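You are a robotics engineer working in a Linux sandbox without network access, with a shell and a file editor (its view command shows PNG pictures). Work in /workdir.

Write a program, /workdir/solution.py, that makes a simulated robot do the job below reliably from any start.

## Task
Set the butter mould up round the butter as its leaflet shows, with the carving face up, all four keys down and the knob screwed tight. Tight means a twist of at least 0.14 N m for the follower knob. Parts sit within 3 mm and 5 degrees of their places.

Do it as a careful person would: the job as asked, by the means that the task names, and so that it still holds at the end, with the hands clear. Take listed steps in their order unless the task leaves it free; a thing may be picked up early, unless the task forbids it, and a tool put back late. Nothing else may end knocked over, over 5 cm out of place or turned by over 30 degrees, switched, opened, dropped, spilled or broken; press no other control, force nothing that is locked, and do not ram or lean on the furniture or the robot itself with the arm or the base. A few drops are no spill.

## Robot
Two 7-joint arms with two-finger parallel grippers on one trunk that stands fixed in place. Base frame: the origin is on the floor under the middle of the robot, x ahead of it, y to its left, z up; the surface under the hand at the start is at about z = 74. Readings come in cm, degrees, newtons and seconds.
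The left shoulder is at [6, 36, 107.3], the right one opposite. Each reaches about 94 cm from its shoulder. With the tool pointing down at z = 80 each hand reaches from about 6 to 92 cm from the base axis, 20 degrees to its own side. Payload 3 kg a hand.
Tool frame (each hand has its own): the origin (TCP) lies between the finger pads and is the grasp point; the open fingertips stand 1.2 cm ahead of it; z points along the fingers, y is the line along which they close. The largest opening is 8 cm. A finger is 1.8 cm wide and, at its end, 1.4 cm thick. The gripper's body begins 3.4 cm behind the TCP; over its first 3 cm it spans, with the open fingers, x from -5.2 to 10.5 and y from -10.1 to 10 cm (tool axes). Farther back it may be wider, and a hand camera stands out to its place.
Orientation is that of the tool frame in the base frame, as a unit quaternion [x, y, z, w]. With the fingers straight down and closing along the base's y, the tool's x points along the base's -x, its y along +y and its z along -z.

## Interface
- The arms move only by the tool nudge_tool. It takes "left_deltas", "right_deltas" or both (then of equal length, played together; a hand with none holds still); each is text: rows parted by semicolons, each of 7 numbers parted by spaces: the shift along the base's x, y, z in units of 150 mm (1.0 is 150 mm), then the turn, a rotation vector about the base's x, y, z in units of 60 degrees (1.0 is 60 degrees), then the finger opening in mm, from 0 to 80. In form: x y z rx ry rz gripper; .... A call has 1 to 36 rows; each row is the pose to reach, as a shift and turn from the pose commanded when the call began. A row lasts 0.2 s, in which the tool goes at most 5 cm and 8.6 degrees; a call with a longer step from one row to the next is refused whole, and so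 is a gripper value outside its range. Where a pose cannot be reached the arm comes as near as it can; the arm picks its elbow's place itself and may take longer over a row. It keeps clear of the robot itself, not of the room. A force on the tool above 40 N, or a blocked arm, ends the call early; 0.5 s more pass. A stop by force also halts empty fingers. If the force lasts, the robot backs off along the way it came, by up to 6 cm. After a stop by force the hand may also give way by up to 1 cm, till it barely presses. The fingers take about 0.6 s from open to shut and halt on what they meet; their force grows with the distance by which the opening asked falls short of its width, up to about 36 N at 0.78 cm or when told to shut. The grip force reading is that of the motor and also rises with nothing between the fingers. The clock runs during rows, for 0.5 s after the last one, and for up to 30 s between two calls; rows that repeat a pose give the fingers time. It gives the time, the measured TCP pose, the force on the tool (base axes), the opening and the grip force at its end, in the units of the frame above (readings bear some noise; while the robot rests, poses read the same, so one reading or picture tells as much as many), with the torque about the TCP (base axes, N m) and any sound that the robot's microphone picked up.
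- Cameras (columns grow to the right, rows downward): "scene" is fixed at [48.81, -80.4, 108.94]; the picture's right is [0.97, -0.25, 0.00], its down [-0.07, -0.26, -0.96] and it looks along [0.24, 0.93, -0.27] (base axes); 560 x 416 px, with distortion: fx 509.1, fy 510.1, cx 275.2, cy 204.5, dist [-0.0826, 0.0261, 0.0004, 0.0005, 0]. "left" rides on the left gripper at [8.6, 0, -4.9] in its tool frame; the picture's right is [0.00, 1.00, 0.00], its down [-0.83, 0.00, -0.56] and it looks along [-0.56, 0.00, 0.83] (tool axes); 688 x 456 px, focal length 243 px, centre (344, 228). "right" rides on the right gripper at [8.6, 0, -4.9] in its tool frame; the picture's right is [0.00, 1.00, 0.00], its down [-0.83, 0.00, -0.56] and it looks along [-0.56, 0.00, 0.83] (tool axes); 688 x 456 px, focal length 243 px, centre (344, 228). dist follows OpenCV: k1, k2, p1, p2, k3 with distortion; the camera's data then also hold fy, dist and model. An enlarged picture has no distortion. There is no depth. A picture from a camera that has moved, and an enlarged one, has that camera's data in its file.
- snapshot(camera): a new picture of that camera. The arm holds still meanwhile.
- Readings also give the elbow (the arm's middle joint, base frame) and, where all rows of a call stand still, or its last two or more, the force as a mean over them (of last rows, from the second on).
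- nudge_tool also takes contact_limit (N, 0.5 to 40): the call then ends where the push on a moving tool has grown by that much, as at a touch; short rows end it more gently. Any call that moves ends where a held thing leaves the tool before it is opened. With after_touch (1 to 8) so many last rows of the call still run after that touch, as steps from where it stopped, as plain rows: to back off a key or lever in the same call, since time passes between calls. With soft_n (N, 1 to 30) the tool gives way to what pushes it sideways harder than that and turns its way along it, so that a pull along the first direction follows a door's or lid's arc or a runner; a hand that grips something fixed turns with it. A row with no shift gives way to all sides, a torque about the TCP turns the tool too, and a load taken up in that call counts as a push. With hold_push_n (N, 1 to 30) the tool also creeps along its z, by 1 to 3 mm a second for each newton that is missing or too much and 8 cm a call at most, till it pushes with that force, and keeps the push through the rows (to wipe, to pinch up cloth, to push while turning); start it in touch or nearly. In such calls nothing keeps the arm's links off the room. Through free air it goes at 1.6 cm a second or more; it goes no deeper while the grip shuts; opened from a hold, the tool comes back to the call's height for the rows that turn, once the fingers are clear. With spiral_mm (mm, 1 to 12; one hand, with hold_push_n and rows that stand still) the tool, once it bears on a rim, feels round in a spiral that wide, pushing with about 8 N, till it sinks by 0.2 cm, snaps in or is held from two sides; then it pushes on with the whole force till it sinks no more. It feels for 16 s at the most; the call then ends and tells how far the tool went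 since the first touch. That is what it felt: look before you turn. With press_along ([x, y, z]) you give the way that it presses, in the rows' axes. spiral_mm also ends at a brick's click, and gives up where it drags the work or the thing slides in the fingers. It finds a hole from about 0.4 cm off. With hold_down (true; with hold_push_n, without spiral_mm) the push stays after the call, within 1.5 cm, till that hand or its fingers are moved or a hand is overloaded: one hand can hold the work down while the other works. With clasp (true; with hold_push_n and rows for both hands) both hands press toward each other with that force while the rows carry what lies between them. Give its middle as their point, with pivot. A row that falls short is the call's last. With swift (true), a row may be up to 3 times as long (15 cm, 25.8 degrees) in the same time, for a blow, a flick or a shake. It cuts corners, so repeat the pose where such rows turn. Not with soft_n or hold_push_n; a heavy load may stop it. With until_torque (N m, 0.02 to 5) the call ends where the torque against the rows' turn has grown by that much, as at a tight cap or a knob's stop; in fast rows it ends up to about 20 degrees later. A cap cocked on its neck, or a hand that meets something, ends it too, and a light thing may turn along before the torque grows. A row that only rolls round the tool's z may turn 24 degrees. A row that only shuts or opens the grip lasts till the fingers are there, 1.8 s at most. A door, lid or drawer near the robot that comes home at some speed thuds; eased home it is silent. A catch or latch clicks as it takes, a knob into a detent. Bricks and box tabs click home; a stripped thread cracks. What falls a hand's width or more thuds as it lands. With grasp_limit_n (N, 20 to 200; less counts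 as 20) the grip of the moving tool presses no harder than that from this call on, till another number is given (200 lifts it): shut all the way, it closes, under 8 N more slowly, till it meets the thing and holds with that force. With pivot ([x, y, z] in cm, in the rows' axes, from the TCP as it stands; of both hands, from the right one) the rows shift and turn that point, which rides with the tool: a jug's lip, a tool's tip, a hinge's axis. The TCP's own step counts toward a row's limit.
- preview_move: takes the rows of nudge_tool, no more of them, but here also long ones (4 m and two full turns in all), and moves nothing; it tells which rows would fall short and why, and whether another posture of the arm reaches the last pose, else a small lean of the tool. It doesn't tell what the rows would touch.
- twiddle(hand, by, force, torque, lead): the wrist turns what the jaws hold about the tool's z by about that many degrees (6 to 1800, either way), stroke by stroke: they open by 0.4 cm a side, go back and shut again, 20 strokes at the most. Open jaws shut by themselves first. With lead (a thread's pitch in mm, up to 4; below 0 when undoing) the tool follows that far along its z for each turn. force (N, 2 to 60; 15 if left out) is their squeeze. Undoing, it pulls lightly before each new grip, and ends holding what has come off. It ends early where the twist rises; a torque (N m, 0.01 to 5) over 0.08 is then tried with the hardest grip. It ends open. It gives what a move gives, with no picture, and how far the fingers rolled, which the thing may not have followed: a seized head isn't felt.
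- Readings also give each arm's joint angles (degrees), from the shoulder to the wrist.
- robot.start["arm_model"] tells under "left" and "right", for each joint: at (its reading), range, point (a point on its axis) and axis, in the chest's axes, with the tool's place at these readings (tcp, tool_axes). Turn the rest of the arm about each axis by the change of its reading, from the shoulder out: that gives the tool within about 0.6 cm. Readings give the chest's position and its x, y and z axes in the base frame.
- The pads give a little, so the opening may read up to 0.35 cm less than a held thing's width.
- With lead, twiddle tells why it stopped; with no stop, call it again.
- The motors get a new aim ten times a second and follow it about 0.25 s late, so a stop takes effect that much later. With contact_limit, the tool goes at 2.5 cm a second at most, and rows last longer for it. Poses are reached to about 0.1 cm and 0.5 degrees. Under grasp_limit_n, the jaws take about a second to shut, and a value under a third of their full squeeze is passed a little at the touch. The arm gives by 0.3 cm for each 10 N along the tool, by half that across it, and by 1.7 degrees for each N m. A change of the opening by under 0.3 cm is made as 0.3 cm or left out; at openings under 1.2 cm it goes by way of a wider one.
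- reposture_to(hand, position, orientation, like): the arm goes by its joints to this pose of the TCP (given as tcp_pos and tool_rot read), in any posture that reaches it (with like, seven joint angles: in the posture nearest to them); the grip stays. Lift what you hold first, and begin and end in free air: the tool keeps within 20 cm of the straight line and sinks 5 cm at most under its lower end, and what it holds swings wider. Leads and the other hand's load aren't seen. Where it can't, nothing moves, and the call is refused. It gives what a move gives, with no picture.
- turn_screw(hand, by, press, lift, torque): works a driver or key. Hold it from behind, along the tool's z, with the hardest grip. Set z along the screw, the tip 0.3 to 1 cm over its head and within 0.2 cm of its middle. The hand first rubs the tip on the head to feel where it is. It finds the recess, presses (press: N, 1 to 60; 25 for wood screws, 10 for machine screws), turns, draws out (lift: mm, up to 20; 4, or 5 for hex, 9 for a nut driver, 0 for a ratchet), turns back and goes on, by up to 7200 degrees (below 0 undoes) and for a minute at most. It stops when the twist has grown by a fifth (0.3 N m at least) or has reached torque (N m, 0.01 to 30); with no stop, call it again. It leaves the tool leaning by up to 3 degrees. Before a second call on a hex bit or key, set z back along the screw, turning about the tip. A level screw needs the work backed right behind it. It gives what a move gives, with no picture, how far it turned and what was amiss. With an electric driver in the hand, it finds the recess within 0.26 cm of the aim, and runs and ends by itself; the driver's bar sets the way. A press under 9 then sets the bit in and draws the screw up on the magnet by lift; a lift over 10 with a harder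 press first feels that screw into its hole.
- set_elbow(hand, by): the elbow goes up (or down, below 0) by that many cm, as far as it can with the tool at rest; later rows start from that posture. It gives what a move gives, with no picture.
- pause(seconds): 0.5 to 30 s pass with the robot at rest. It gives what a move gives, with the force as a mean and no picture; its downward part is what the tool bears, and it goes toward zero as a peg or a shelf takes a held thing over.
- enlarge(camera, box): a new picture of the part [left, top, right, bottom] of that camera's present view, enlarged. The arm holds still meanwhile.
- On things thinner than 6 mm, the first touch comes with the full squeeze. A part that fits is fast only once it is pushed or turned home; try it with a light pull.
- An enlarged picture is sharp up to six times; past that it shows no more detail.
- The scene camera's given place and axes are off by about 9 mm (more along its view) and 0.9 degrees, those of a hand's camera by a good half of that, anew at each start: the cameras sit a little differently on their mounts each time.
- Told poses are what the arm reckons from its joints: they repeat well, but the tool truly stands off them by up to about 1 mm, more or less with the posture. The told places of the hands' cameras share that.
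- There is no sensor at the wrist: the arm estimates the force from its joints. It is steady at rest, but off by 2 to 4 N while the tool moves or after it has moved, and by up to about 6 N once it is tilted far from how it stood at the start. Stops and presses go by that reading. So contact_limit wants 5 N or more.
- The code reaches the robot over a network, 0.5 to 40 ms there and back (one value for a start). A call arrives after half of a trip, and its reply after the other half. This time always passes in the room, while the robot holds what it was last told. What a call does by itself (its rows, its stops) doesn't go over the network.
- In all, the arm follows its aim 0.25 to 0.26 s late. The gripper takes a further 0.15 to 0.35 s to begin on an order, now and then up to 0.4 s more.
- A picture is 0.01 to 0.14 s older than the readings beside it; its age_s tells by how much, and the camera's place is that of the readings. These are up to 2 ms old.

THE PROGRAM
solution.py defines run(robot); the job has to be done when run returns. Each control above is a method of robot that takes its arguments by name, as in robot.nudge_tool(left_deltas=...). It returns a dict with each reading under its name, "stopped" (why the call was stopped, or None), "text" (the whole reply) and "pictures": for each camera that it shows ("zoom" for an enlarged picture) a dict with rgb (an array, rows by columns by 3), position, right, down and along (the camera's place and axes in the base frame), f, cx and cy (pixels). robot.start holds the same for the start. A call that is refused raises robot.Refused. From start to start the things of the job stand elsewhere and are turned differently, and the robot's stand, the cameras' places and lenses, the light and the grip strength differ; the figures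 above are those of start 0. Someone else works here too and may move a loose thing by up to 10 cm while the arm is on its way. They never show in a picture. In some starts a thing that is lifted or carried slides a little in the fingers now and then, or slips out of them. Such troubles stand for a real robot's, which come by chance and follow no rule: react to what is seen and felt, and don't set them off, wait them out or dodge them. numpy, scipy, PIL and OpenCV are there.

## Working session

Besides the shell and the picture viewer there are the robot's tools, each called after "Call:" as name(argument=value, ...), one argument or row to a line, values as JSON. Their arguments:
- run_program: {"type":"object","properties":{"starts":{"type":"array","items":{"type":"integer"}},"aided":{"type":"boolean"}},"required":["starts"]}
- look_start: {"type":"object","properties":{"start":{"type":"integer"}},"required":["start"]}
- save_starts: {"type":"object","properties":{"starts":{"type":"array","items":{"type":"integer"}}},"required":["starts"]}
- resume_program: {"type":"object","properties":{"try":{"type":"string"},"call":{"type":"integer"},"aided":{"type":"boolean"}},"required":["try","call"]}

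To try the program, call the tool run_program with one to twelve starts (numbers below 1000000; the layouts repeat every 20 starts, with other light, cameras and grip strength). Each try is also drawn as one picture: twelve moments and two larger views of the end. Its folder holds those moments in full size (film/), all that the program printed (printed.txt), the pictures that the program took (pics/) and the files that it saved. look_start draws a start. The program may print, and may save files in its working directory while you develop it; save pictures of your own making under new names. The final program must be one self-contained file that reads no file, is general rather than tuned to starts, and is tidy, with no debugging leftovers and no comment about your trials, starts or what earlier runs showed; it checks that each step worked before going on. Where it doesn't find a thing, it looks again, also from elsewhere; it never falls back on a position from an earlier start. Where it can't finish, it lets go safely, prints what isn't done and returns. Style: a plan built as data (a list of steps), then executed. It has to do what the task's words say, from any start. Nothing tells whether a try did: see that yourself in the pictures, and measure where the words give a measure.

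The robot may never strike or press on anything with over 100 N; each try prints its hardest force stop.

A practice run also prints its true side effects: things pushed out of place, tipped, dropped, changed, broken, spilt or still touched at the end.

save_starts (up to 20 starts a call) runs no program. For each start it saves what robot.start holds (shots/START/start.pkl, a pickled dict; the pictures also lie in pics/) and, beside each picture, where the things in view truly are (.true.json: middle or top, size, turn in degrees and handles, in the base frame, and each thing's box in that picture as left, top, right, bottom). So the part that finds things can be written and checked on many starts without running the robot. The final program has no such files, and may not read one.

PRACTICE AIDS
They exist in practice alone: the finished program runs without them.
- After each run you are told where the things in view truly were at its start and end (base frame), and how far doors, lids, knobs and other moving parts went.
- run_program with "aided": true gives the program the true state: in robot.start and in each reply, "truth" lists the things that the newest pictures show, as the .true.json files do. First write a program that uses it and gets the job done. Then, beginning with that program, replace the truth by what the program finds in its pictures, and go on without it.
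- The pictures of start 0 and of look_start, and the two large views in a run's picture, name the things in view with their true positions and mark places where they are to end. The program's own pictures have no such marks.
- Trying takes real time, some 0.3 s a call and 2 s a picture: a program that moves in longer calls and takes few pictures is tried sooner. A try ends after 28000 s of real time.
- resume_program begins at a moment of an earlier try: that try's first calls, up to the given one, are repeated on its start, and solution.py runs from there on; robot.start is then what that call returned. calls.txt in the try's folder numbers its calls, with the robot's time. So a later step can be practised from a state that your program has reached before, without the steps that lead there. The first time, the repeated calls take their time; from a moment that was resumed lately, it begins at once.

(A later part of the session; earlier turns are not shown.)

```bash
cd /workdir && ls -la . src dev runs && cat src/a_geom.py
```

```text
.:
total 112
drwxr-xr-x  9 agent agent  4096 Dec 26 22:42 .
drwxr-xr-x 22 root  root   4096 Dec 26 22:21 ..
drwxr-xr-x  2 agent agent  4096 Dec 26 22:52 dev
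-rw-r--r--  1 agent agent   615 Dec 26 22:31 mont.py
drwxr-xr-x  2 agent agent  4096 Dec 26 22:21 pics
drwxr-xr-x  7 agent agent  4096 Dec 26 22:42 runs
drwxr-xr-x 22 agent agent  4096 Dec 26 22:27 shots
-rw-r--r--  1 agent agent  5935 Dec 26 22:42 solution.py
drwxr-xr-x  2 agent agent  4096 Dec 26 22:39 src
drwxr-xr-x  3 agent agent  4096 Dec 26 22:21 start0
-rw-r--r--  1 agent agent   954 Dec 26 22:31 tab.py
-rw-r--r--  1 agent agent 53624 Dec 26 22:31 truths.pkl
drwxr-xr-x  2 agent agent  4096 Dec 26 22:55 v

dev:
total 48
drwxr-xr-x 2 agent agent 4096 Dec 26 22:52 .
drwxr-xr-x 9 agent agent 4096 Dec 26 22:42 ..
-rw-r--r-- 1 agent agent 2651 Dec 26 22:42 base.py
-rw-r--r-- 1 agent agent 1455 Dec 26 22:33 e1.py
-rw-r--r-- 1 agent agent 1131 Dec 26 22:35 e2.py
-rw-r--r-- 1 agent agent 3284 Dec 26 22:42 e3.py
-rw-r--r-- 1 agent agent  802 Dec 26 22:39 m1.py
-rw-r--r-- 1 agent agent 3694 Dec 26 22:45 m2.py
-rw-r--r-- 1 agent agent 1836 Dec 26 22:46 m3.py
-rw-r--r-- 1 agent agent  703 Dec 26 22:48 m4.py
-rw-r--r-- 1 agent agent 1006 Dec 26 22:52 t1.py
-rw-r--r-- 1 agent agent 1745 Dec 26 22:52 vt.py

runs:
total 28
drwxr-xr-x 7 agent agent 4096 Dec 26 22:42 .
drwxr-xr-x 9 agent agent 4096 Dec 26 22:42 ..
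drwxr-xr-x 3 agent agent 4096 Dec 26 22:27 002_start1
drwxr-xr-x 4 agent agent 4096 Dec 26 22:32 003_start0
drwxr-xr-x 4 agent agent 4096 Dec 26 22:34 004_start0
drwxr-xr-x 4 agent agent 4096 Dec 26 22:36 005_start0
drwxr-xr-x 4 agent agent 4096 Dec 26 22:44 006_start0

src:
total 40
drwxr-xr-x 2 agent agent  4096 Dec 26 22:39 .
drwxr-xr-x 9 agent agent  4096 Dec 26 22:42 ..
-rw-r--r-- 1 agent agent  7469 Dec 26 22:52 a_geom.py
-rw-r--r-- 1 agent agent  5611 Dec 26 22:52 b_parts.py
-rw-r--r-- 1 agent agent 14536 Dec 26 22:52 c_vision.py
"""Sets up the butter mould: ends, print plate, butter, sides, keys, follower, knob.

Lengths are in cm and angles in degrees unless a name says otherwise. A pose is a 4x4 matrix.
"""
import itertools

import cv2
import numpy as np
from scipy.spatial import ConvexHull
from scipy.spatial.transform import Rotation

X, Y, Z = np.eye(3)


# ---------------------------------------------------------------- poses

def rot(axis, degrees):
    return Rotation.from_rotvec(np.radians(degrees) * np.asarray(axis, float)).as_matrix()


def rotvec(R):
    """Rotation vector in degrees."""
    return Rotation.from_matrix(R).as_rotvec(degrees=True)


def pose(p=(0, 0, 0), R=np.eye(3)):
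    T = np.eye(4)
    T[:3, :3], T[:3, 3] = R, p
    return T


def flat(x, y, z, yaw=0.0):
    return pose((x, y, z), rot(Z, yaw))


def inv(T):
    return pose(-T[:3, :3].T @ T[:3, 3], T[:3, :3].T)


def apply(T, points):
    return np.asarray(points, float) @ T[:3, :3].T + T[:3, 3]


def shifted(T, by):
    return pose(T[:3, 3] + by, T[:3, :3])


def moved(T, step):
    """T shifted by step[:3] and turned about its own origin by step[3:], in base axes."""
    return pose(T[:3, 3] + step[:3], rot(step[3:], 1.0) @ T[:3, :3])


def step_between(A, B):
    return np.r_[B[:3, 3] - A[:3, 3], rotvec(B[:3, :3] @ A[:3, :3].T)]


def yaw_of(T):
    return np.degrees(np.arctan2(T[1, 0], T[0, 0]))


def tilt_of(T):
    return np.degrees(np.arccos(np.clip(T[2, 2], -1, 1)))


def unit(v):
    v = np.asarray(v, float)
    return v / np.maximum(np.linalg.norm(v, axis=-1, keepdims=True), 1e-12)


def size(v):
    return float(np.linalg.norm(v))


# ---------------------------------------------------------------- shapes

class Solid:
    """A convex piece, given by points on its hull."""

    def __init__(self, points):
        self.hull = ConvexHull(np.asarray(points, float))
        self.corners = self.hull.points[self.hull.vertices]
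        _, first = np.unique(self.hull.equations.round(4) + 0.0, axis=0, return_index=True)
        self.planes = self.hull.equations[first]
        self.centre = (self.corners.min(0) + self.corners.max(0)) / 2
        self.radius = np.linalg.norm(self.corners - self.centre, axis=1).max()

    def distance(self, points):
        """Signed distance; a little too small off edges and corners."""
        return (points @ self.planes[:, :3].T + self.planes[:, 3]).max(-1)

    def edges(self):
        hull = self.hull
        for i, others in enumerate(hull.neighbors):
            for k, j in enumerate(others):
                n1, n2 = hull.equations[i, :3], hull.equations[j, :3]
                if i < j and n1 @ n2 < 0.9999:
                    a, b = hull.points[np.delete(hull.simplices[i], k)]
                    yield a, b, n1, n2

    def hides(self, eye, points, margin):
        """Which of the points lie behind this piece, grown by the margin, as seen from the eye."""
        rays = points - eye
        reach = np.linalg.norm(rays, axis=1)
        rays = rays / reach[:, None]
        off = self.centre - eye
        near = np.flatnonzero(off @ off - (rays @ off) ** 2 < (self.radius + 2 * margin) ** 2)
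        slope = rays[near] @ self.planes[:, :3].T
        slope[np.abs(slope) < 1e-9] = 1e-9
        t = (margin - self.planes[:, :3] @ eye - self.planes[:, 3]) / slope
        enter = np.where(slope < 0, t, 0).max(1)
        leave = np.minimum(np.where(slope > 0, t, 1e9).min(1), reach[near])
        hidden = np.zeros(len(points), bool)
        hidden[near] = leave - enter > 0.06
        return hidden


def span(v):
    return (-v, v) if np.isscalar(v) else v


def corners(x, y, z):
    """Corners of a box; a single number stands for the span from minus to plus it."""
    return np.array(list(itertools.product(span(x), span(y), span(z))), float)


def box(x, y, z):
    return Solid(corners(x, y, z))


def rounded_box(x, y, z, radius):
    inner = corners(*[(span(v)[0] + radius, span(v)[1] - radius) for v in (x, y, z)])
    ball = unit([d for d in itertools.product((0, 0.58, 1), repeat=3) if max(d) == 1])
    return Solid([c + radius * np.sign(c - inner.mean(0)) * d for c in inner for d in ball])


def circle(radius, z, n=24):
    a = np.arange(n) * 2 * np.pi / n
    return np.c_[radius * np.cos(a), radius * np.sin(a), np.full(n, z)]


def lathe(*profile):
    return Solid(np.vstack([circle(r, z) for r, z in profile]))


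class Shape:
    """Convex pieces, and points along the edges that a picture of them can show."""

    def __init__(self, solids, spacing, marks=()):
        self.solids = solids
        self.corners = np.vstack([s.corners for s in solids])
        self.centre = (self.corners.min(0) + self.corners.max(0)) / 2
        self.radius = np.linalg.norm(self.corners - self.centre, axis=1).max()
        rows = []
        edges = [e for s in solids for e in s.edges()]
        for a, b, n1, n2 in edges:
            rows += [np.r_[p, unit(b - a), n1, n2, w] for p, w in self._along(a, b, spacing)]
        rows = np.array(rows)
        rows = rows[self._on_crease(rows[:, :3], rows[:, 3:6]) | (np.sum(rows[:, 6:9] * rows[:, 9:12], 1) > 0.82)]
        for loop, normal in marks:
            for a, b in zip(loop, np.roll(loop, -1, 0)):
                rows = np.vstack([rows] + [np.r_[p, unit(b - a), normal, -normal, w] for p, w in self._along(a, b, spacing)])
        rows = rows[np.sort(np.unique(rows[:, :3].round(3) + 0.0, axis=0, return_index=True)[1])]
        self.points, self.tangents, self.n1, self.n2 = rows[:, :12].reshape(-1, 4, 3).transpose(1, 0, 2)
        self.weights = rows[:, 12]
        self.smooth = np.sum(self.n1 * self.n2, 1) > 0.82

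    @staticmethod
    def _along(a, b, spacing):
        n = max(1, round(size(b - a) / spacing))
        return [(a + (b - a) * (k + 0.5) / n, min(1.0, size(b - a) / n / spacing)) for k in range(n)]

    def _on_crease(self, points, tangents):
        """False where two pieces join flush, so that no edge shows."""
        u = unit(np.cross(tangents, [0.31, 0.53, 0.79]))
        v = np.cross(tangents, u)
        ring = circle(0.01, 0, 48)
        probes = points[:, None] + ring[:, :1] * u[:, None] + ring[:, 1:2] * v[:, None]
        share = (self.distance(probes) < 1e-6).mean(1)
        return (np.abs(share - 0.5) > 0.05) & (share < 0.95)

    def distance(self, points):
        return np.min([s.distance(points) for s in self.solids], axis=0)

    def hides(self, eye, points, margin=0.0):
        return np.any([s.hides(eye, points, margin) for s in self.solids], axis=0)

    def outline(self, eye):
        """Indices of the edge points that the eye sees, were nothing else in the way."""
        rays = self.points - eye
        rim = np.sum(rays * self.n1, 1) * np.sum(rays * self.n2, 1) < 0
        index = np.flatnonzero(rim | ~self.smooth)
        return index[~self.hides(eye, self.points[index])]


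def clearance(these, those, enough=3.0):
    """The gap between two lists of (shape, pose), up to enough; below zero where they overlap."""
    gap = enough
    for (a, A), (b, B) in itertools.product(these, those):
        if size(apply(A, a.centre) - apply(B, b.centre)) - a.radius - b.radius < gap:
            for first, second, T in ((a, b, inv(B) @ A), (b, a, inv(A) @ B)):
                points = apply(T, first.points)
                points = points[np.linalg.norm(points - second.centre, axis=1) < second.radius + gap]
                gap = min(gap, second.distance(points).min(initial=gap))
    return gap
```

```bash
cd /workdir && cat src/b_parts.py && cat src/c_vision.py
```

```text
# ---------------------------------------------------------------- the parts
# Each has its origin in the middle of its foot and its x along the mould's length.

def sole_shape():
    solids = [box(12, 9.2, (0, 1.8)), box(6.98, 3.01, (1.8, 2.5))]
    for s in (-1, 1):
        solids += [box(12, (3.01 * s, 9.2 * s), (1.8, 2.8)), box((8.82 * s, 12 * s), 3.01, (1.8, 2.8))]
    return Shape(solids, 0.6)


def end_shape():
    solids = [Solid(np.vstack([corners(0.9, 3.0, (0.2, 7.4)), corners(0.7, 2.8, (0, 0.2))]))]
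    z = (4.4, 6.2)
    for s in (-1, 1):
        solids += [box(0.9, (3.0 * s, 4.47 * s), z), box((0.42 * s, 0.9 * s), (4.47, 5.31), z),
                   box((0.42 * s, 0.9 * s), (-4.47, -5.31), z),
                   Solid(np.vstack([corners(0.9, (5.31 * s, 6.2 * s), z), corners(0.6, (6.2 * s, 6.6 * s), (4.7, 5.9))]))]
    return Shape(solids, 0.35)


def side_shape():
    z = (3.3, 5.3)
    solids = [box(10.8, 0.7, (0, z[0])), box(10.8, 0.7, (z[1], 6.4)), box(6.9, 0.7, z)]
    solids += [box((8.9 * s, 10.8 * s), 0.7, z) for s in (-1, 1)]
    return Shape(solids, 0.5)


def key_shape():
    shaft = Solid(np.vstack([corners(0.4, 0.4, (0.25, 2.8)), corners(0.2, 0.2, (0, 0.25))]))
    return Shape([shaft, rounded_box(1.1, 0.4, (2.8, 5.6), 0.12)], 0.25)


def plate_shape():
    def leaf(stalk, tip, width):
        a, b = np.r_[stalk, 1.15], np.r_[tip, 1.15]
        aside = width * unit(np.cross(Z, b - a))
        sides = ((0, 0), (0.3, 0.9), (0.62, 0.95), (1, 0), (0.62, -0.95), (0.3, -0.9))
        return np.array([a + (b - a) * u + aside * v for u, v in sides]), Z

    marks = [leaf(0.35 * d, 2.1 * d, 0.4) for d in circle(1, 0, 8)[:, :2]]
    marks += [leaf((s * x, 0), (s * (x + 1.05), t * 1.03), 0.31)
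              for x in (2.45, 3.33, 4.2, 5.08) for s in (-1, 1) for t in (-1, 1)]
    return Shape([box(6.9, 2.9, (0, 1.14))], 0.5, marks)


def butter_shape():
    return Shape([rounded_box(6.5, 2.7, (0, 4.2), 0.3)], 0.5)


def follower_shape():
    stud = lathe((0.4, 2.55), (0.4, 3.2), (0.3, 3.3))
    return Shape([box(6.85, 2.9, (0, 1.2)), rounded_box(5.0, 1.0, (0.9, 2.55), 0.15), stud], 0.5)


def knob_shape():
    foot = lathe((1.1, 0), (1.2, 0.1), (1.2, 1.0), (1.02, 1.6))
    head = lathe((1.02, 1.6), (1.72, 2.3), (1.8, 2.5), (1.78, 3.7), (1.6, 4.05), (1.25, 4.25), (0.5, 4.4))
    return Shape([foot, head], 0.3, [(circle(0.48, 0, 12), -Z)])


def leaflet_shape():
    return Shape([Solid(np.vstack([corners(21, (0, 0.3), (0, 0.05)), corners(21, (13.4, 13.7), (26.45, 26.5))]))], 1.0)


UPRIGHT = np.eye(3)


class Kind:
    """What a sort of thing is like: its shape, the hue that sets it off, and how it may lie."""

    def __init__(self, shape, hue, contrast, patch=None, rests=(), headings=180):
        self.shape, self.hue, self.contrast = shape, hue, contrast
        self.patch = shape.corners if patch is None else patch
        self.rests = [(UPRIGHT, headings)] + list(rests)


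KINDS = {
    "sole": Kind(sole_shape(), "red", 0.08),
    "rack": Kind(Shape([box(12.5, 14.5, (0, 1.8))], 0.8), "blue", 0.3),
    "board": Kind(Shape([box(9, 14.5, (0, 1.2))], 0.8), "blue", 0.3),
    "leaflet": Kind(leaflet_shape(), "white", 0.2, corners(21, (0, 4), (0, 8)), headings=360),
    "end": Kind(end_shape(), "red", 0.15, corners(0.9, 3, (0, 7.4)), [(rot(Y, 90), 360)]),
    "side": Kind(side_shape(), "red", np.inf, rests=[(rot(X, 90), 360)]),
    "key": Kind(key_shape(), "dark", 0.6, corners(1.1, 0.4, (2.8, 5.6)), [(rot(X, 90), 360)]),
    "plate": Kind(plate_shape(), "dark", 0.25, corners(6, 1, 1.15 + np.array([0, 0.01]))),
    "butter": Kind(butter_shape(), "yellow", 0.2),
    "follower": Kind(follower_shape(), "red", 0.12, corners(5, 1, (1.2, 2.55))),
    "knob": Kind(knob_shape(), "red", 0.15, rests=[(rot(X, 85), 360), (rot(X, 180), 1)], headings=1),
}

# Where the parts stand in their rack, and where they belong on the sole.
RACK_SLOTS = {"end": [flat(x, -5.5, 0.8) for x in (-3, -9)],
              "side": [flat(0, y, 0.8) for y in (6.5, 12)],
              "key": [flat(x, y, 0.4) for y in (-5, 0) for x in (9.5, 3.5)]}
PLACES = {"end": [flat(x, 0, 1.8) for x in (-7.9, 7.9)],
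          "plate": [flat(0, 0, 2.5)],
          "butter": [flat(0, 0, 3.7)],
          "side": [flat(0, y, 2.8) for y in (-3.72, 3.72)],
          "key": [flat(x, y, 5.2) for x in (-7.9, 7.9) for y in (-4.89, 4.89)],
          "follower": [flat(0, 0, 7.9)],
          "knob": [flat(0, 0, 10.45)]}


class Thing:
    def __init__(self, kind, T):
        self.kind, self.shape, self.T = kind, KINDS[kind].shape, T

    @property
    def p(self):
        return self.T[:3, 3]

    @property
    def centre(self):
        return apply(self.T, self.shape.centre)


def bodies(things):
    return [(t.shape, t.T) for t in things]


# ---------------------------------------------------------------- the gripper, in its tool frame

FINGER = Shape([Solid(np.vstack([corners(0.9, (0, 1.5), (-0.7, 0.9)), corners(0.6, (0, 1.5), (0.9, 1.2))])),
                Solid(np.vstack([corners(0.9, (0.9, 1.5), (-0.8, -0.7)), corners(1.1, (1.6, 2.7), (-3.0, -2.5))])),
                box(1.1, (0.2, 2.7), (-3.5, -2.9))], 0.5)
PALM = Shape([box(2.4, 10.2, (-12, -3.4)), box((-5.2, -2.4), 1.8, (-8.8, -4.8)), lathe((5, -26), (5, -10.5))], 0.8)
CAMERA = Shape([Solid([(x, y, z) for y in (-1.5, 1.5) for x, z in ((9.7, -4.5), (11.5, -7.2), (7.2, -6.3), (3, -11))])], 0.8)


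def fingers(tool, gap):
    return [(FINGER, tool @ pose((0, s * gap / 2, 0), rot(Z, 90 - 90 * s))) for s in (1, -1)]


def gripper(tool, gap):
    return fingers(tool, gap) + [(PALM, tool), (CAMERA, tool)]


# ---------------------------------------------------------------- seeing

class Mount:
    """How a hand's camera truly sits, as a correction to its told pose (in the camera's axes)."""

    def __init__(self):
        self.error = np.zeros(6)


class View:
    """One picture of a hand's camera; the blockers are the robot's own parts that may be in it."""

    def __init__(self, picture, mount, blockers):
        axes = Rotation.from_matrix(np.array([picture[k] for k in ("right", "down", "along")]).T).as_matrix()
        self.told = pose(picture["position"], axes)
        self.f, self.middle = picture["f"], np.array([picture["cx"], picture["cy"]]) - 0.5
        self.rgb = np.asarray(picture["rgb"])[..., :3]
        self.smooth = cv2.GaussianBlur(self.rgb.astype(np.float32), (0, 0), 0.8)
        self.mount, self.blockers = mount, blockers
        self.error = np.zeros(6)

    @property
    def T(self):
        return self.told @ moved(np.eye(4), self.mount.error + self.error)

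    @property
    def eye(self):
        return self.T[:3, 3]

    def project(self, points):
        q = apply(inv(self.T), points)
        return q[..., :2] / np.maximum(q[..., 2:], 0.1) * self.f + self.middle

    def shows(self, points, others=(), margin=4):
        """Which points are in the picture and behind neither the fingers nor the other things."""
        pixels = self.project(points)
        seen = np.all((pixels > margin) & (pixels < np.array(self.rgb.shape[1::-1]) - 1 - margin), axis=1)
        for blockers, grown in ((bodies(others), 0.0), (self.blockers, 0.15)):
            for shape, T in blockers:
                seen[seen] = ~shape.hides(apply(inv(T), self.eye), apply(inv(T), points[seen]), grown)
        return seen

    def edge_points(self, thing, others=()):
        index = thing.shape.outline(apply(inv(thing.T), self.eye))
        return index[self.shows(apply(thing.T, thing.shape.points[index]), [t for t in others if t is not thing])]

    def across(self, points, tangents):
        """Pixels of edge points, and the unit normals of their edges in the picture."""
        pixels = self.project(points)
        along = unit(self.project(points + 0.01 * tangents) - pixels)
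        return pixels, along[..., ::-1] * [-1, 1]

    def edge_strength(self, pixels, normals, reach):
        """Offsets along the normals, and how much of an edge lies at each (0 to 1)."""
        offsets = np.arange(-reach - 1, reach + 1.01, 0.5)
        line = pixels[:, None] + offsets[:, None] * normals[:, None]
        colours = 0
        for aside in (-2.0, 0.0, 2.0):
            at = (line + aside * (normals[:, ::-1] * [1, -1])[:, None]).astype(np.float32)
            colours = colours + cv2.remap(self.smooth, at[..., 0], at[..., 1], cv2.INTER_LINEAR,
                                          borderMode=cv2.BORDER_REPLICATE) / 3
        level = cv2.blur(colours, (13, 1))[:, 1:-1] + 12
        change = contrast((colours[:, 2:] - colours[:, :-2]) / level)
        return offsets[1:-1], np.linalg.norm(change, axis=-1)


def contrast(change):
    """Relative changes of red, green and blue as one of brightness and two of hue, which count more."""
    return change @ np.array([[0.4, 2.0, 0.0], [0.4, -2.0, -1.0], [0.2, 0.0, 1.0]], np.float32)


def match_edges(view, thing, index, tolerance):
    """For each edge point the likeliest edge of the picture: its pixel, normal and weight."""
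    points = apply(thing.T, thing.shape.points[index])
    pixels, normals = view.across(points, thing.shape.tangents[index] @ thing.T[:3, :3].T)
    scale = view.f / np.linalg.norm(points - view.eye, axis=1)
    sigma = np.maximum(tolerance * scale, 1.2)
    offsets, strength = view.edge_strength(pixels, normals, min(40, np.ceil(2.5 * sigma.max())))
    before, here, after = strength[:, :-2], strength[:, 1:-1], strength[:, 2:]
    merit = (here >= before) * (here > after) * here ** 2 / (here ** 2 + 0.05 ** 2) * here ** 0.25
    merit = merit * np.exp(-0.5 * (offsets[1:-1] / sigma[:, None]) ** 2)
    k = (np.arange(len(index)), merit.argmax(1))
    bend = np.minimum(before[k] - 2 * here[k] + after[k], -1e-9)
    offset = offsets[1:-1][k[1]] + np.clip(0.25 * (before[k] - after[k]) / bend, -0.25, 0.25)
    weight = here[k] ** 2 / (here[k] ** 2 + 0.04 ** 2) * (merit[k] > 0.01)
    return pixels + offset[:, None] * normals, normals, weight * thing.shape.weights[index], sigma


class Prior:
    """What is known of a thing's pose before a fit: its spread along and about the given axes."""

    def __init__(self, T, shift, turn, axes=np.eye(3)):
        self.T = T
        frame = np.kron(np.eye(2), axes)
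        self.information = frame @ np.diag(np.r_[np.broadcast_to(shift, 3), np.broadcast_to(turn, 3)] ** -2.0) @ frame.T


def fit(views, priors, others=(), tolerances=(0.4, 0.2, 0.1, 0.05), calibrate=False, arm_error=0.04):
    """Moves the things (the keys of priors) until their edges lie on those of the pictures.

    With several views each may shift by the arm's error; with calibrate the cameras' mounts are fitted too.
    Returns for each thing the share of its visible edges that were found, and their number.
    """
    things = list(priors)
    scene = things + [t for t in others if t not in priors]
    spreads = {v: np.repeat([arm_error, 1.5 * arm_error], 3) for v in views if len(views) > 1}
    spreads.update({v.mount: np.repeat([0.5, 0.6], 3) for v in views if calibrate})
    slot = {x: slice(6 * i, 6 * i + 6) for i, x in enumerate(things + list(spreads))}
    for stage, tolerance in enumerate(tolerances):
        if stage % 2 == 0:
            visible = {(v, t): v.edge_points(t, scene) for v in views for t in things}
        for _ in range(2):
            matches = [(v, t, i) + match_edges(v, t, i, tolerance) for (v, t), i in visible.items() if len(i)]
            for _ in range(3):
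                support = fit_step(matches, priors, spreads, slot)
    return support


def fit_step(matches, priors, spreads, slot):
    H, g = np.zeros((6 * len(slot),) * 2), np.zeros(6 * len(slot))
    found = {t: np.zeros(2) for t in priors}
    for view, thing, index, pixels, normals, weight, sigma in matches:
        T = view.T
        points = apply(thing.T, thing.shape.points[index])
        q = apply(inv(T), points)
        miss = np.sum((pixels - view.project(points)) * normals, 1)
        pull = np.c_[normals, -np.sum(normals * q[:, :2], 1) / q[:, 2]] * view.f / q[:, 2:]
        push = pull @ T[:3, :3].T
        J = np.zeros((len(index), len(g)))
        J[:, slot[thing]] = np.c_[push, np.radians(np.cross(points - thing.p, push))]
        for x in (view, view.mount):
            if x in slot:
                J[:, slot[x]] = -np.c_[pull, np.radians(np.cross(q, pull))]
        w = weight / (1 + (miss / (0.6 * sigma)) ** 2) ** 2 / np.maximum(sigma, 1.5) ** 2
        H += J.T @ (J * w[:, None])
        g += J.T @ (w * miss)
        found[thing] += np.sum(weight * (np.abs(miss) < 0.9 * sigma)), thing.shape.weights[index].sum()
    for thing, prior in priors.items():
        H[slot[thing], slot[thing]] += prior.information
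        g[slot[thing]] += prior.information @ step_between(thing.T, prior.T)
    for x, spread in spreads.items():
        H[slot[x], slot[x]] += np.diag(spread ** -2.0)
        g[slot[x]] -= x.error / spread ** 2
    step = np.linalg.solve(H, g)
    for thing in priors:
        thing.T = moved(thing.T, step[slot[thing]])
    for x in spreads:
        x.error = x.error + step[slot[x]]
    return {t: (hits / max(count, 1.0), count) for t, (hits, count) in found.items()}


def hue_of(rgb, name):
    r, g, b = np.moveaxis(np.log(rgb + 4), -1, 0)
    return {"red": r - g - 0.6 * (g - b), "yellow": g - b - 1.6 * np.maximum(r - g, 0), "dark": -g,
            "blue": np.clip(b - r, -0.3, 0.2), "white": -np.clip(np.abs(r - b), 0.1, 0.5)}[name]


def onto_level(points, eye, z):
    """Where the rays from the eye through the points meet the level z."""
    return eye + (points - eye) * ((z - eye[2]) / np.minimum(points[..., 2:] - eye[2], -0.1))


def patch_probes(kind, T, eye):
    """Points that the eye sees within the thing's coloured patch, and points just around it."""
    patch = apply(T, KINDS[kind].patch)
    ring = onto_level(patch, eye, patch[:, 2].mean())
    ring = ring[ConvexHull(ring[:, :2], qhull_options="QJ").vertices]
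    ring = np.vstack([ring, ring[:1]])
    run = np.r_[0, np.cumsum(np.linalg.norm(np.diff(ring, axis=0), axis=1))]
    ring = np.array([np.interp(np.linspace(0, run[-1], 16, endpoint=False), run, c) for c in ring.T]).T
    outward = unit(np.cross(np.roll(ring, -1, 0) - np.roll(ring, 1, 0), Z))
    return ring + (ring.mean(0) - ring) * np.tile([0.3, 0.6], 8)[:, None], ring + 0.8 * outward


def hue_merit(view, thing):
    """From -1 to 1: how well the thing's hue stands out from what lies around it."""
    kind, levels = KINDS[thing.kind], []
    for points in patch_probes(thing.kind, thing.T, view.eye):
        u, v = view.project(points[view.shows(points)]).round().astype(int).T
        if len(u) < 4:
            return 0.0
        levels.append(hue_of(view.smooth[v, u], kind.hue).mean())
    return float(np.clip((levels[0] - levels[1]) / kind.contrast, -1, 1))


class Overhead:
    """A view redrawn as a map of a square of the table, in which a shape can be slid about."""

    CELL, STRIDE, DIRECTIONS = 0.2, 0.4, 12

    def __init__(self, view, middle, reach, margin):
        self.eye, self.middle = view.eye, np.asarray(middle, float)
        self.shifts = np.arange(-reach, reach + 0.01, self.STRIDE)
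        self.half = reach + margin
        ticks = np.arange(-self.half, self.half, self.CELL)
        grid = self.middle + ticks[:, None, None] * X + ticks[None, :, None] * Y
        pixels = view.project(grid).astype(np.float32)
        detail = max(0.8, 0.4 * self.CELL * view.f / size(self.middle - self.eye))
        picture = cv2.GaussianBlur(view.rgb.astype(np.float32), (0, 0), detail)
        self.rgb = cv2.remap(picture, pixels[..., 0], pixels[..., 1], cv2.INTER_LINEAR, borderMode=cv2.BORDER_REPLICATE)
        coarse = grid[::3, ::3]
        seen = view.shows(coarse.reshape(-1, 3)).reshape(coarse.shape[:2])
        self.seen = seen.repeat(3, 0).repeat(3, 1)[:len(ticks), :len(ticks)]
        level = cv2.blur(self.rgb, (5, 5)) + 12
        dx, dy = [contrast(np.gradient(self.rgb, axis=k) / level) for k in (0, 1)]
        angles = np.arange(self.DIRECTIONS) * np.pi / self.DIRECTIONS
        change = np.array([np.linalg.norm(dx * float(np.cos(a)) + dy * float(np.sin(a)), axis=-1) for a in angles])
        change = np.maximum(change - 1.5 * np.roll(change, self.DIRECTIONS // 2, 0), 0)
        self.edges = np.array([np.where(self.seen, cv2.blur(cv2.dilate(c / (c + 0.05), np.ones((3, 3))), (3, 3)), 0.2)
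                               for c in change], np.float32)

    def gather(self, maps, which, points):
        """The mean of the maps at the points, for every shift of the points."""
        scale = (self.middle[2] - self.eye[2]) / np.minimum(points[:, 2:] - self.eye[2], -0.1)
        i, j = [np.clip((self.eye[k] + (points[:, k:k + 1] + self.shifts - self.eye[k]) * scale - self.middle[k] + self.half)
                        / self.CELL + 0.5, 0, maps.shape[1] - 1).astype(int) for k in (0, 1)]
        return sum(maps[w][a][:, b] for w, a, b in zip(which, i, j)) / len(points)

    def candidates(self, name, rests):
        """Yields a score and a pose for the best places of that kind of thing, standing on the map's level."""
        kind, shape = KINDS[name], KINDS[name].shape
        hue = hue_of(self.rgb, kind.hue)
        hue = np.where(self.seen, hue, np.median(hue))[None]
        for rest, headings in rests:
            poses = []
            for yaw in np.arange(0, headings, np.clip(45 / shape.radius, 3, 15)):
                R = rot(Z, yaw) @ rest
                T = pose(self.middle - np.r_[(R @ shape.centre)[:2], (shape.corners @ R[2]).min()], R)
                index = shape.outline(apply(inv(T), self.eye))
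                share = np.cumsum(shape.weights[index])
                index = index[np.searchsorted(share, np.linspace(0, share[-1], 70, endpoint=False))]
                points = apply(T, shape.points[index])
                along = onto_level(points + 0.01 * shape.tangents[index] @ R.T, self.eye, 0) - onto_level(points, self.eye, 0)
                direction = np.round(np.arctan2(along[:, 0], -along[:, 1]) * self.DIRECTIONS / np.pi).astype(int)
                inside, around = [self.gather(hue, [0] * 16, p) for p in patch_probes(name, T, self.eye)]
                score = self.gather(self.edges, direction % self.DIRECTIONS, points)
                poses.append((T, score + 0.25 * np.clip((inside - around) / kind.contrast, -1, 1)))
            scores = np.array([score for _, score in poses])
            best = scores.max(0)
            for i, j in np.argwhere(best == cv2.dilate(best, np.ones((5, 5)))):
                yield best[i, j], shifted(poses[scores[:, i, j].argmax()][0], (self.shifts[i], self.shifts[j], 0))


def settle(views, thing, others, tilt=8.0, height=1.0):
    """Fits a roughly placed thing; returns how sure it is that it lies there (about 0 to 1)."""
    prior = Prior(thing.T, (1.5, 1.5, height), (tilt, tilt, 15))
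    share, count = fit(views, {thing: prior}, others, (0.7, 0.4, 0.2, 0.1, 0.05))[thing]
    hue = np.mean([hue_merit(v, thing) for v in views]) if np.isfinite(KINDS[thing.kind].contrast) else 0.7
    return 0.75 * share * min(1.0, count / 20) + 0.25 * hue


def search(view, name, middles, reach, others, rests=None, tries=6):
    """The likeliest thing of that kind within reach of any of the middles, and how sure that is."""
    kind, found = KINDS[name], []
    for middle in middles:
        overhead = Overhead(view, middle, reach, kind.shape.radius + 4)
        if overhead.seen.mean() > 0.05:
            found += overhead.candidates(name, rests or kind.rests)
    results, twins = [], [t for t in others if t.kind == name]
    for _, T in sorted(found, key=lambda c: -c[0]):
        thing = Thing(name, T)
        if len(results) < tries and all(size(thing.centre - t.centre) > 2 for t in twins):
            lies_flat = name in ("sole", "rack", "board", "leaflet")
            sureness = settle([view], thing, others, *((0.2, 0.5) if lies_flat else ()))
            if all(size(thing.centre - t.centre) > 1 for t in twins):
                results.append((sureness, thing))
    return max(results, key=lambda r: r[0], default=(0.0, None)) + (results,)
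```

```bash
cd /workdir && cat dev/vt.py dev/base.py dev/t1.py && cat mont.py
```

```text
import sys,pickle,time,glob
sys.path.insert(0,'/workdir')
for f in sorted(glob.glob('/workdir/src/[a-e]_*.py')): exec(compile(open(f).read(),f,'exec'))
from mont import mont
np.set_printoptions(precision=3,suppress=True,linewidth=170)
KIND={'mould sole':'sole','mould end':'end','mould side':'side','mould key':'key','carved print plate':'plate','butter block':'butter','mould follower':'follower','follower knob':'knob','mould rack':'rack','mould parts board':'board','mould leaflet':'leaflet'}
TR=pickle.load(open('/workdir/truths.pkl','rb'))
def true_things(lst):
    out=[]
    for t in lst:
        if t['name'] in KIND:
            c=t['centre']; out.append(Thing(KIND[t['name']],flat(c[0],c[1],c[2]-t['size'][2]/2,t['yaw'])))
            out[-1].tilt=t['tilt']
    return out
def draw(v,things,scale=1,others=(),gain=1.0):
    im=cv2.resize(np.clip(255*(v.rgb[...,::-1]/255.)**(1/gain),0,255).astype(np.uint8),None,fx=scale,fy=scale,interpolation=cv2.INTER_CUBIC)
    for t in things:
        i=v.edge_points(t,list(things)+list(others))
        for p in v.project(apply(t.T,t.shape.points[i])):
            q=(p+0.5)*scale-0.5
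            cv2.circle(im,(int(q[0]*16),int(q[1]*16)),14,(0,255,0),-1,cv2.LINE_AA,4)
    return im
def load_views(path,mounts):
    out=[]
    for l in pickle.load(open(path,'rb')):
        h=l['cam']
        if h=='scene': continue
        v=View(l['pic'],mounts[h],fingers(pose(*l['poses'][h]),l['gaps'][h])); v.tag=l['tag']; v.hand=h; v.log=l; out.append(v)
    return out

def start_views(s):
    d=pickle.load(open(f'/workdir/shots/{s}/start.pkl','rb'))
    return [View(d['pictures'][h],Mount(),fingers(pose(d[h+'_tcp_pos'],Rotation.from_quat(d[h+'_tool_rot']).as_matrix()),8)) for h in('left','right')]
import numpy as np, pickle, time
from scipy.spatial.transform import Rotation as Rot
DOWN = np.diag([-1.0, 1.0, -1.0])
def Rz(a): return Rot.from_euler('z', a, degrees=True).as_matrix()
def Ry(a): return Rot.from_euler('y', a, degrees=True).as_matrix()
def Rx(a): return Rot.from_euler('x', a, degrees=True).as_matrix()
def tool(yaw=0, pitch=0, roll=0):
    # pitch>0: the fingers lean towards the camera's far side (camera rises for pitch<0)
    return Rz(yaw) @ Ry(-pitch) @ Rx(roll) @ DOWN
class Dev:
    def __init__(s, robot):
        s.r = robot; s.last = robot.start; s.grip = {h: robot.start[h + '_finger_gap'] * 10 for h in ('left', 'right')}; s.log = []
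        s.truth = robot.start.get('truth')
    def pose(s, h):
        return np.array(s.last[h + '_tcp_pos'], float), Rot.from_quat(s.last[h + '_tool_rot']).as_matrix()
    def keep(s, r):
        if 'left_tcp_pos' in r: s.last = r
        if r.get('truth'): s.truth = r['truth']
        return r
    def go(s, h, p=None, R=None, g=None, step=4.0, astep=7.5, hold=0, say=True, **kw):
        p0, R0 = s.pose(h)
        p = p0 if p is None else np.array(p, float); R = R0 if R is None else R
        if g is not None: s.grip[h] = g
        d = p - p0; w = np.degrees(Rot.from_matrix(R @ R0.T).as_rotvec())
        n = max(1, int(np.ceil(max(np.linalg.norm(d) / step, np.linalg.norm(w) / astep))))
        n = min(n, 36 - hold)
        rows = [np.r_[d * k / n / 15, w * k / n / 60, min(80, s.grip[h])] for k in list(range(1, n + 1)) + [n] * hold]
        r = s.keep(s.r.nudge_tool(**{h + '_deltas': '; '.join(' '.join('%.5f' % v for v in q) for q in rows)}, **kw))
        p1, R1 = s.pose(h)
        if say: print(h, 't', r['t'], 'at', p1, 'err', (p1 - p).round(2), np.degrees(Rot.from_matrix(R1 @ R.T).as_rotvec()).round(2), 'F', r[h + '_ft_force'], 'T', r[h + '_wrist_torque'], 'gap', r[h + '_finger_gap'], r[h + '_grip_force'], 'stop', r['stopped'], [l for l in r['text'].split('\n') if not l.startswith(('left_', 'right_', 't:', 'chest', 'left joints', 'right joints'))])
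        return r
    def snap(s, c, box=None, tag=''):
        r = s.r.snapshot(camera=c) if box is None else s.r.enlarge(camera=c, box=box)
        s.keep(r)
        pic = list(r['pictures'].values())[0]
        s.log.append(dict(cam=c, tag=tag, pic=pic, poses={h: s.pose(h) for h in ('left', 'right')}, gaps={h: s.last[h + '_finger_gap'] for h in ('left', 'right')}, truth=r.get('truth')))
        return r
    def save(s): pickle.dump(s.log, open('log.pkl', 'wb'))
    def things(s, name):
        t = s.truth
        if isinstance(t, dict): t = t['things']
        return [x for x in t if x['name'] == name]
exec(open('/workdir/dev/vt.py').read())
ims=[]
for s in map(int,sys.argv[1:]):
    V=start_views(s); th=[]; t0=time.time(); out=[]
    tt=true_things(TR[s])
    for name,vi in (('rack',0),('board',1),('sole',1),('leaflet',1),('plate',1),('butter',1),('follower',1),('knob',0)):
        if s in (9,12) and name=='rack': vi=1
        mids=[(x,y,74 if name in('rack','board','sole','leaflet') else 75) for x in ((53,79) if name!='leaflet' else (100,)) for y in ((-39,-13,13) if vi else (13,39))]
        su,t,res=search(V[vi],name,mids,13,[])
        th.append(t)
        tr=[x for x in tt if x.kind==name]
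        other=max([r[0] for r in res if size(r[1].centre-t.centre)>2],default=0)
        rank=[size(r[1].centre-t.centre)<1 for r in res].index(True)
        out.append('%s %.2f/%.2f#%d e%.1f'%(name[:4],su,other,rank,size(t.centre-tr[0].centre) if tr else -1))
    print(s,'%.0fs'%(time.time()-t0),' | '.join(out),flush=True)
    ims.append(draw(V[1],th,1))
mont(ims[:6],'v/a%s.png'%sys.argv[1],3,0.9)
import sys,cv2,numpy as np
def mont(files,out,cols=3,scale=1.0):
    ims=[cv2.imread(f) if isinstance(f,str) else f for f in files]
    h=max(i.shape[0] for i in ims); w=max(i.shape[1] for i in ims)
    rows=(len(ims)+cols-1)//cols
    M=np.zeros((rows*h,cols*w,3),np.uint8)
    for k,i in enumerate(ims):
        M[k//cols*h:k//cols*h+i.shape[0],k%cols*w:k%cols*w+i.shape[1]]=i
    if scale!=1: M=cv2.resize(M,None,fx=scale,fy=scale,interpolation=cv2.INTER_AREA if scale<1 else cv2.INTER_CUBIC)
    cv2.imwrite(out,M)
if __name__=='__main__':
    mont(sys.argv[4:],sys.argv[1],int(sys.argv[2]),float(sys.argv[3]))
```

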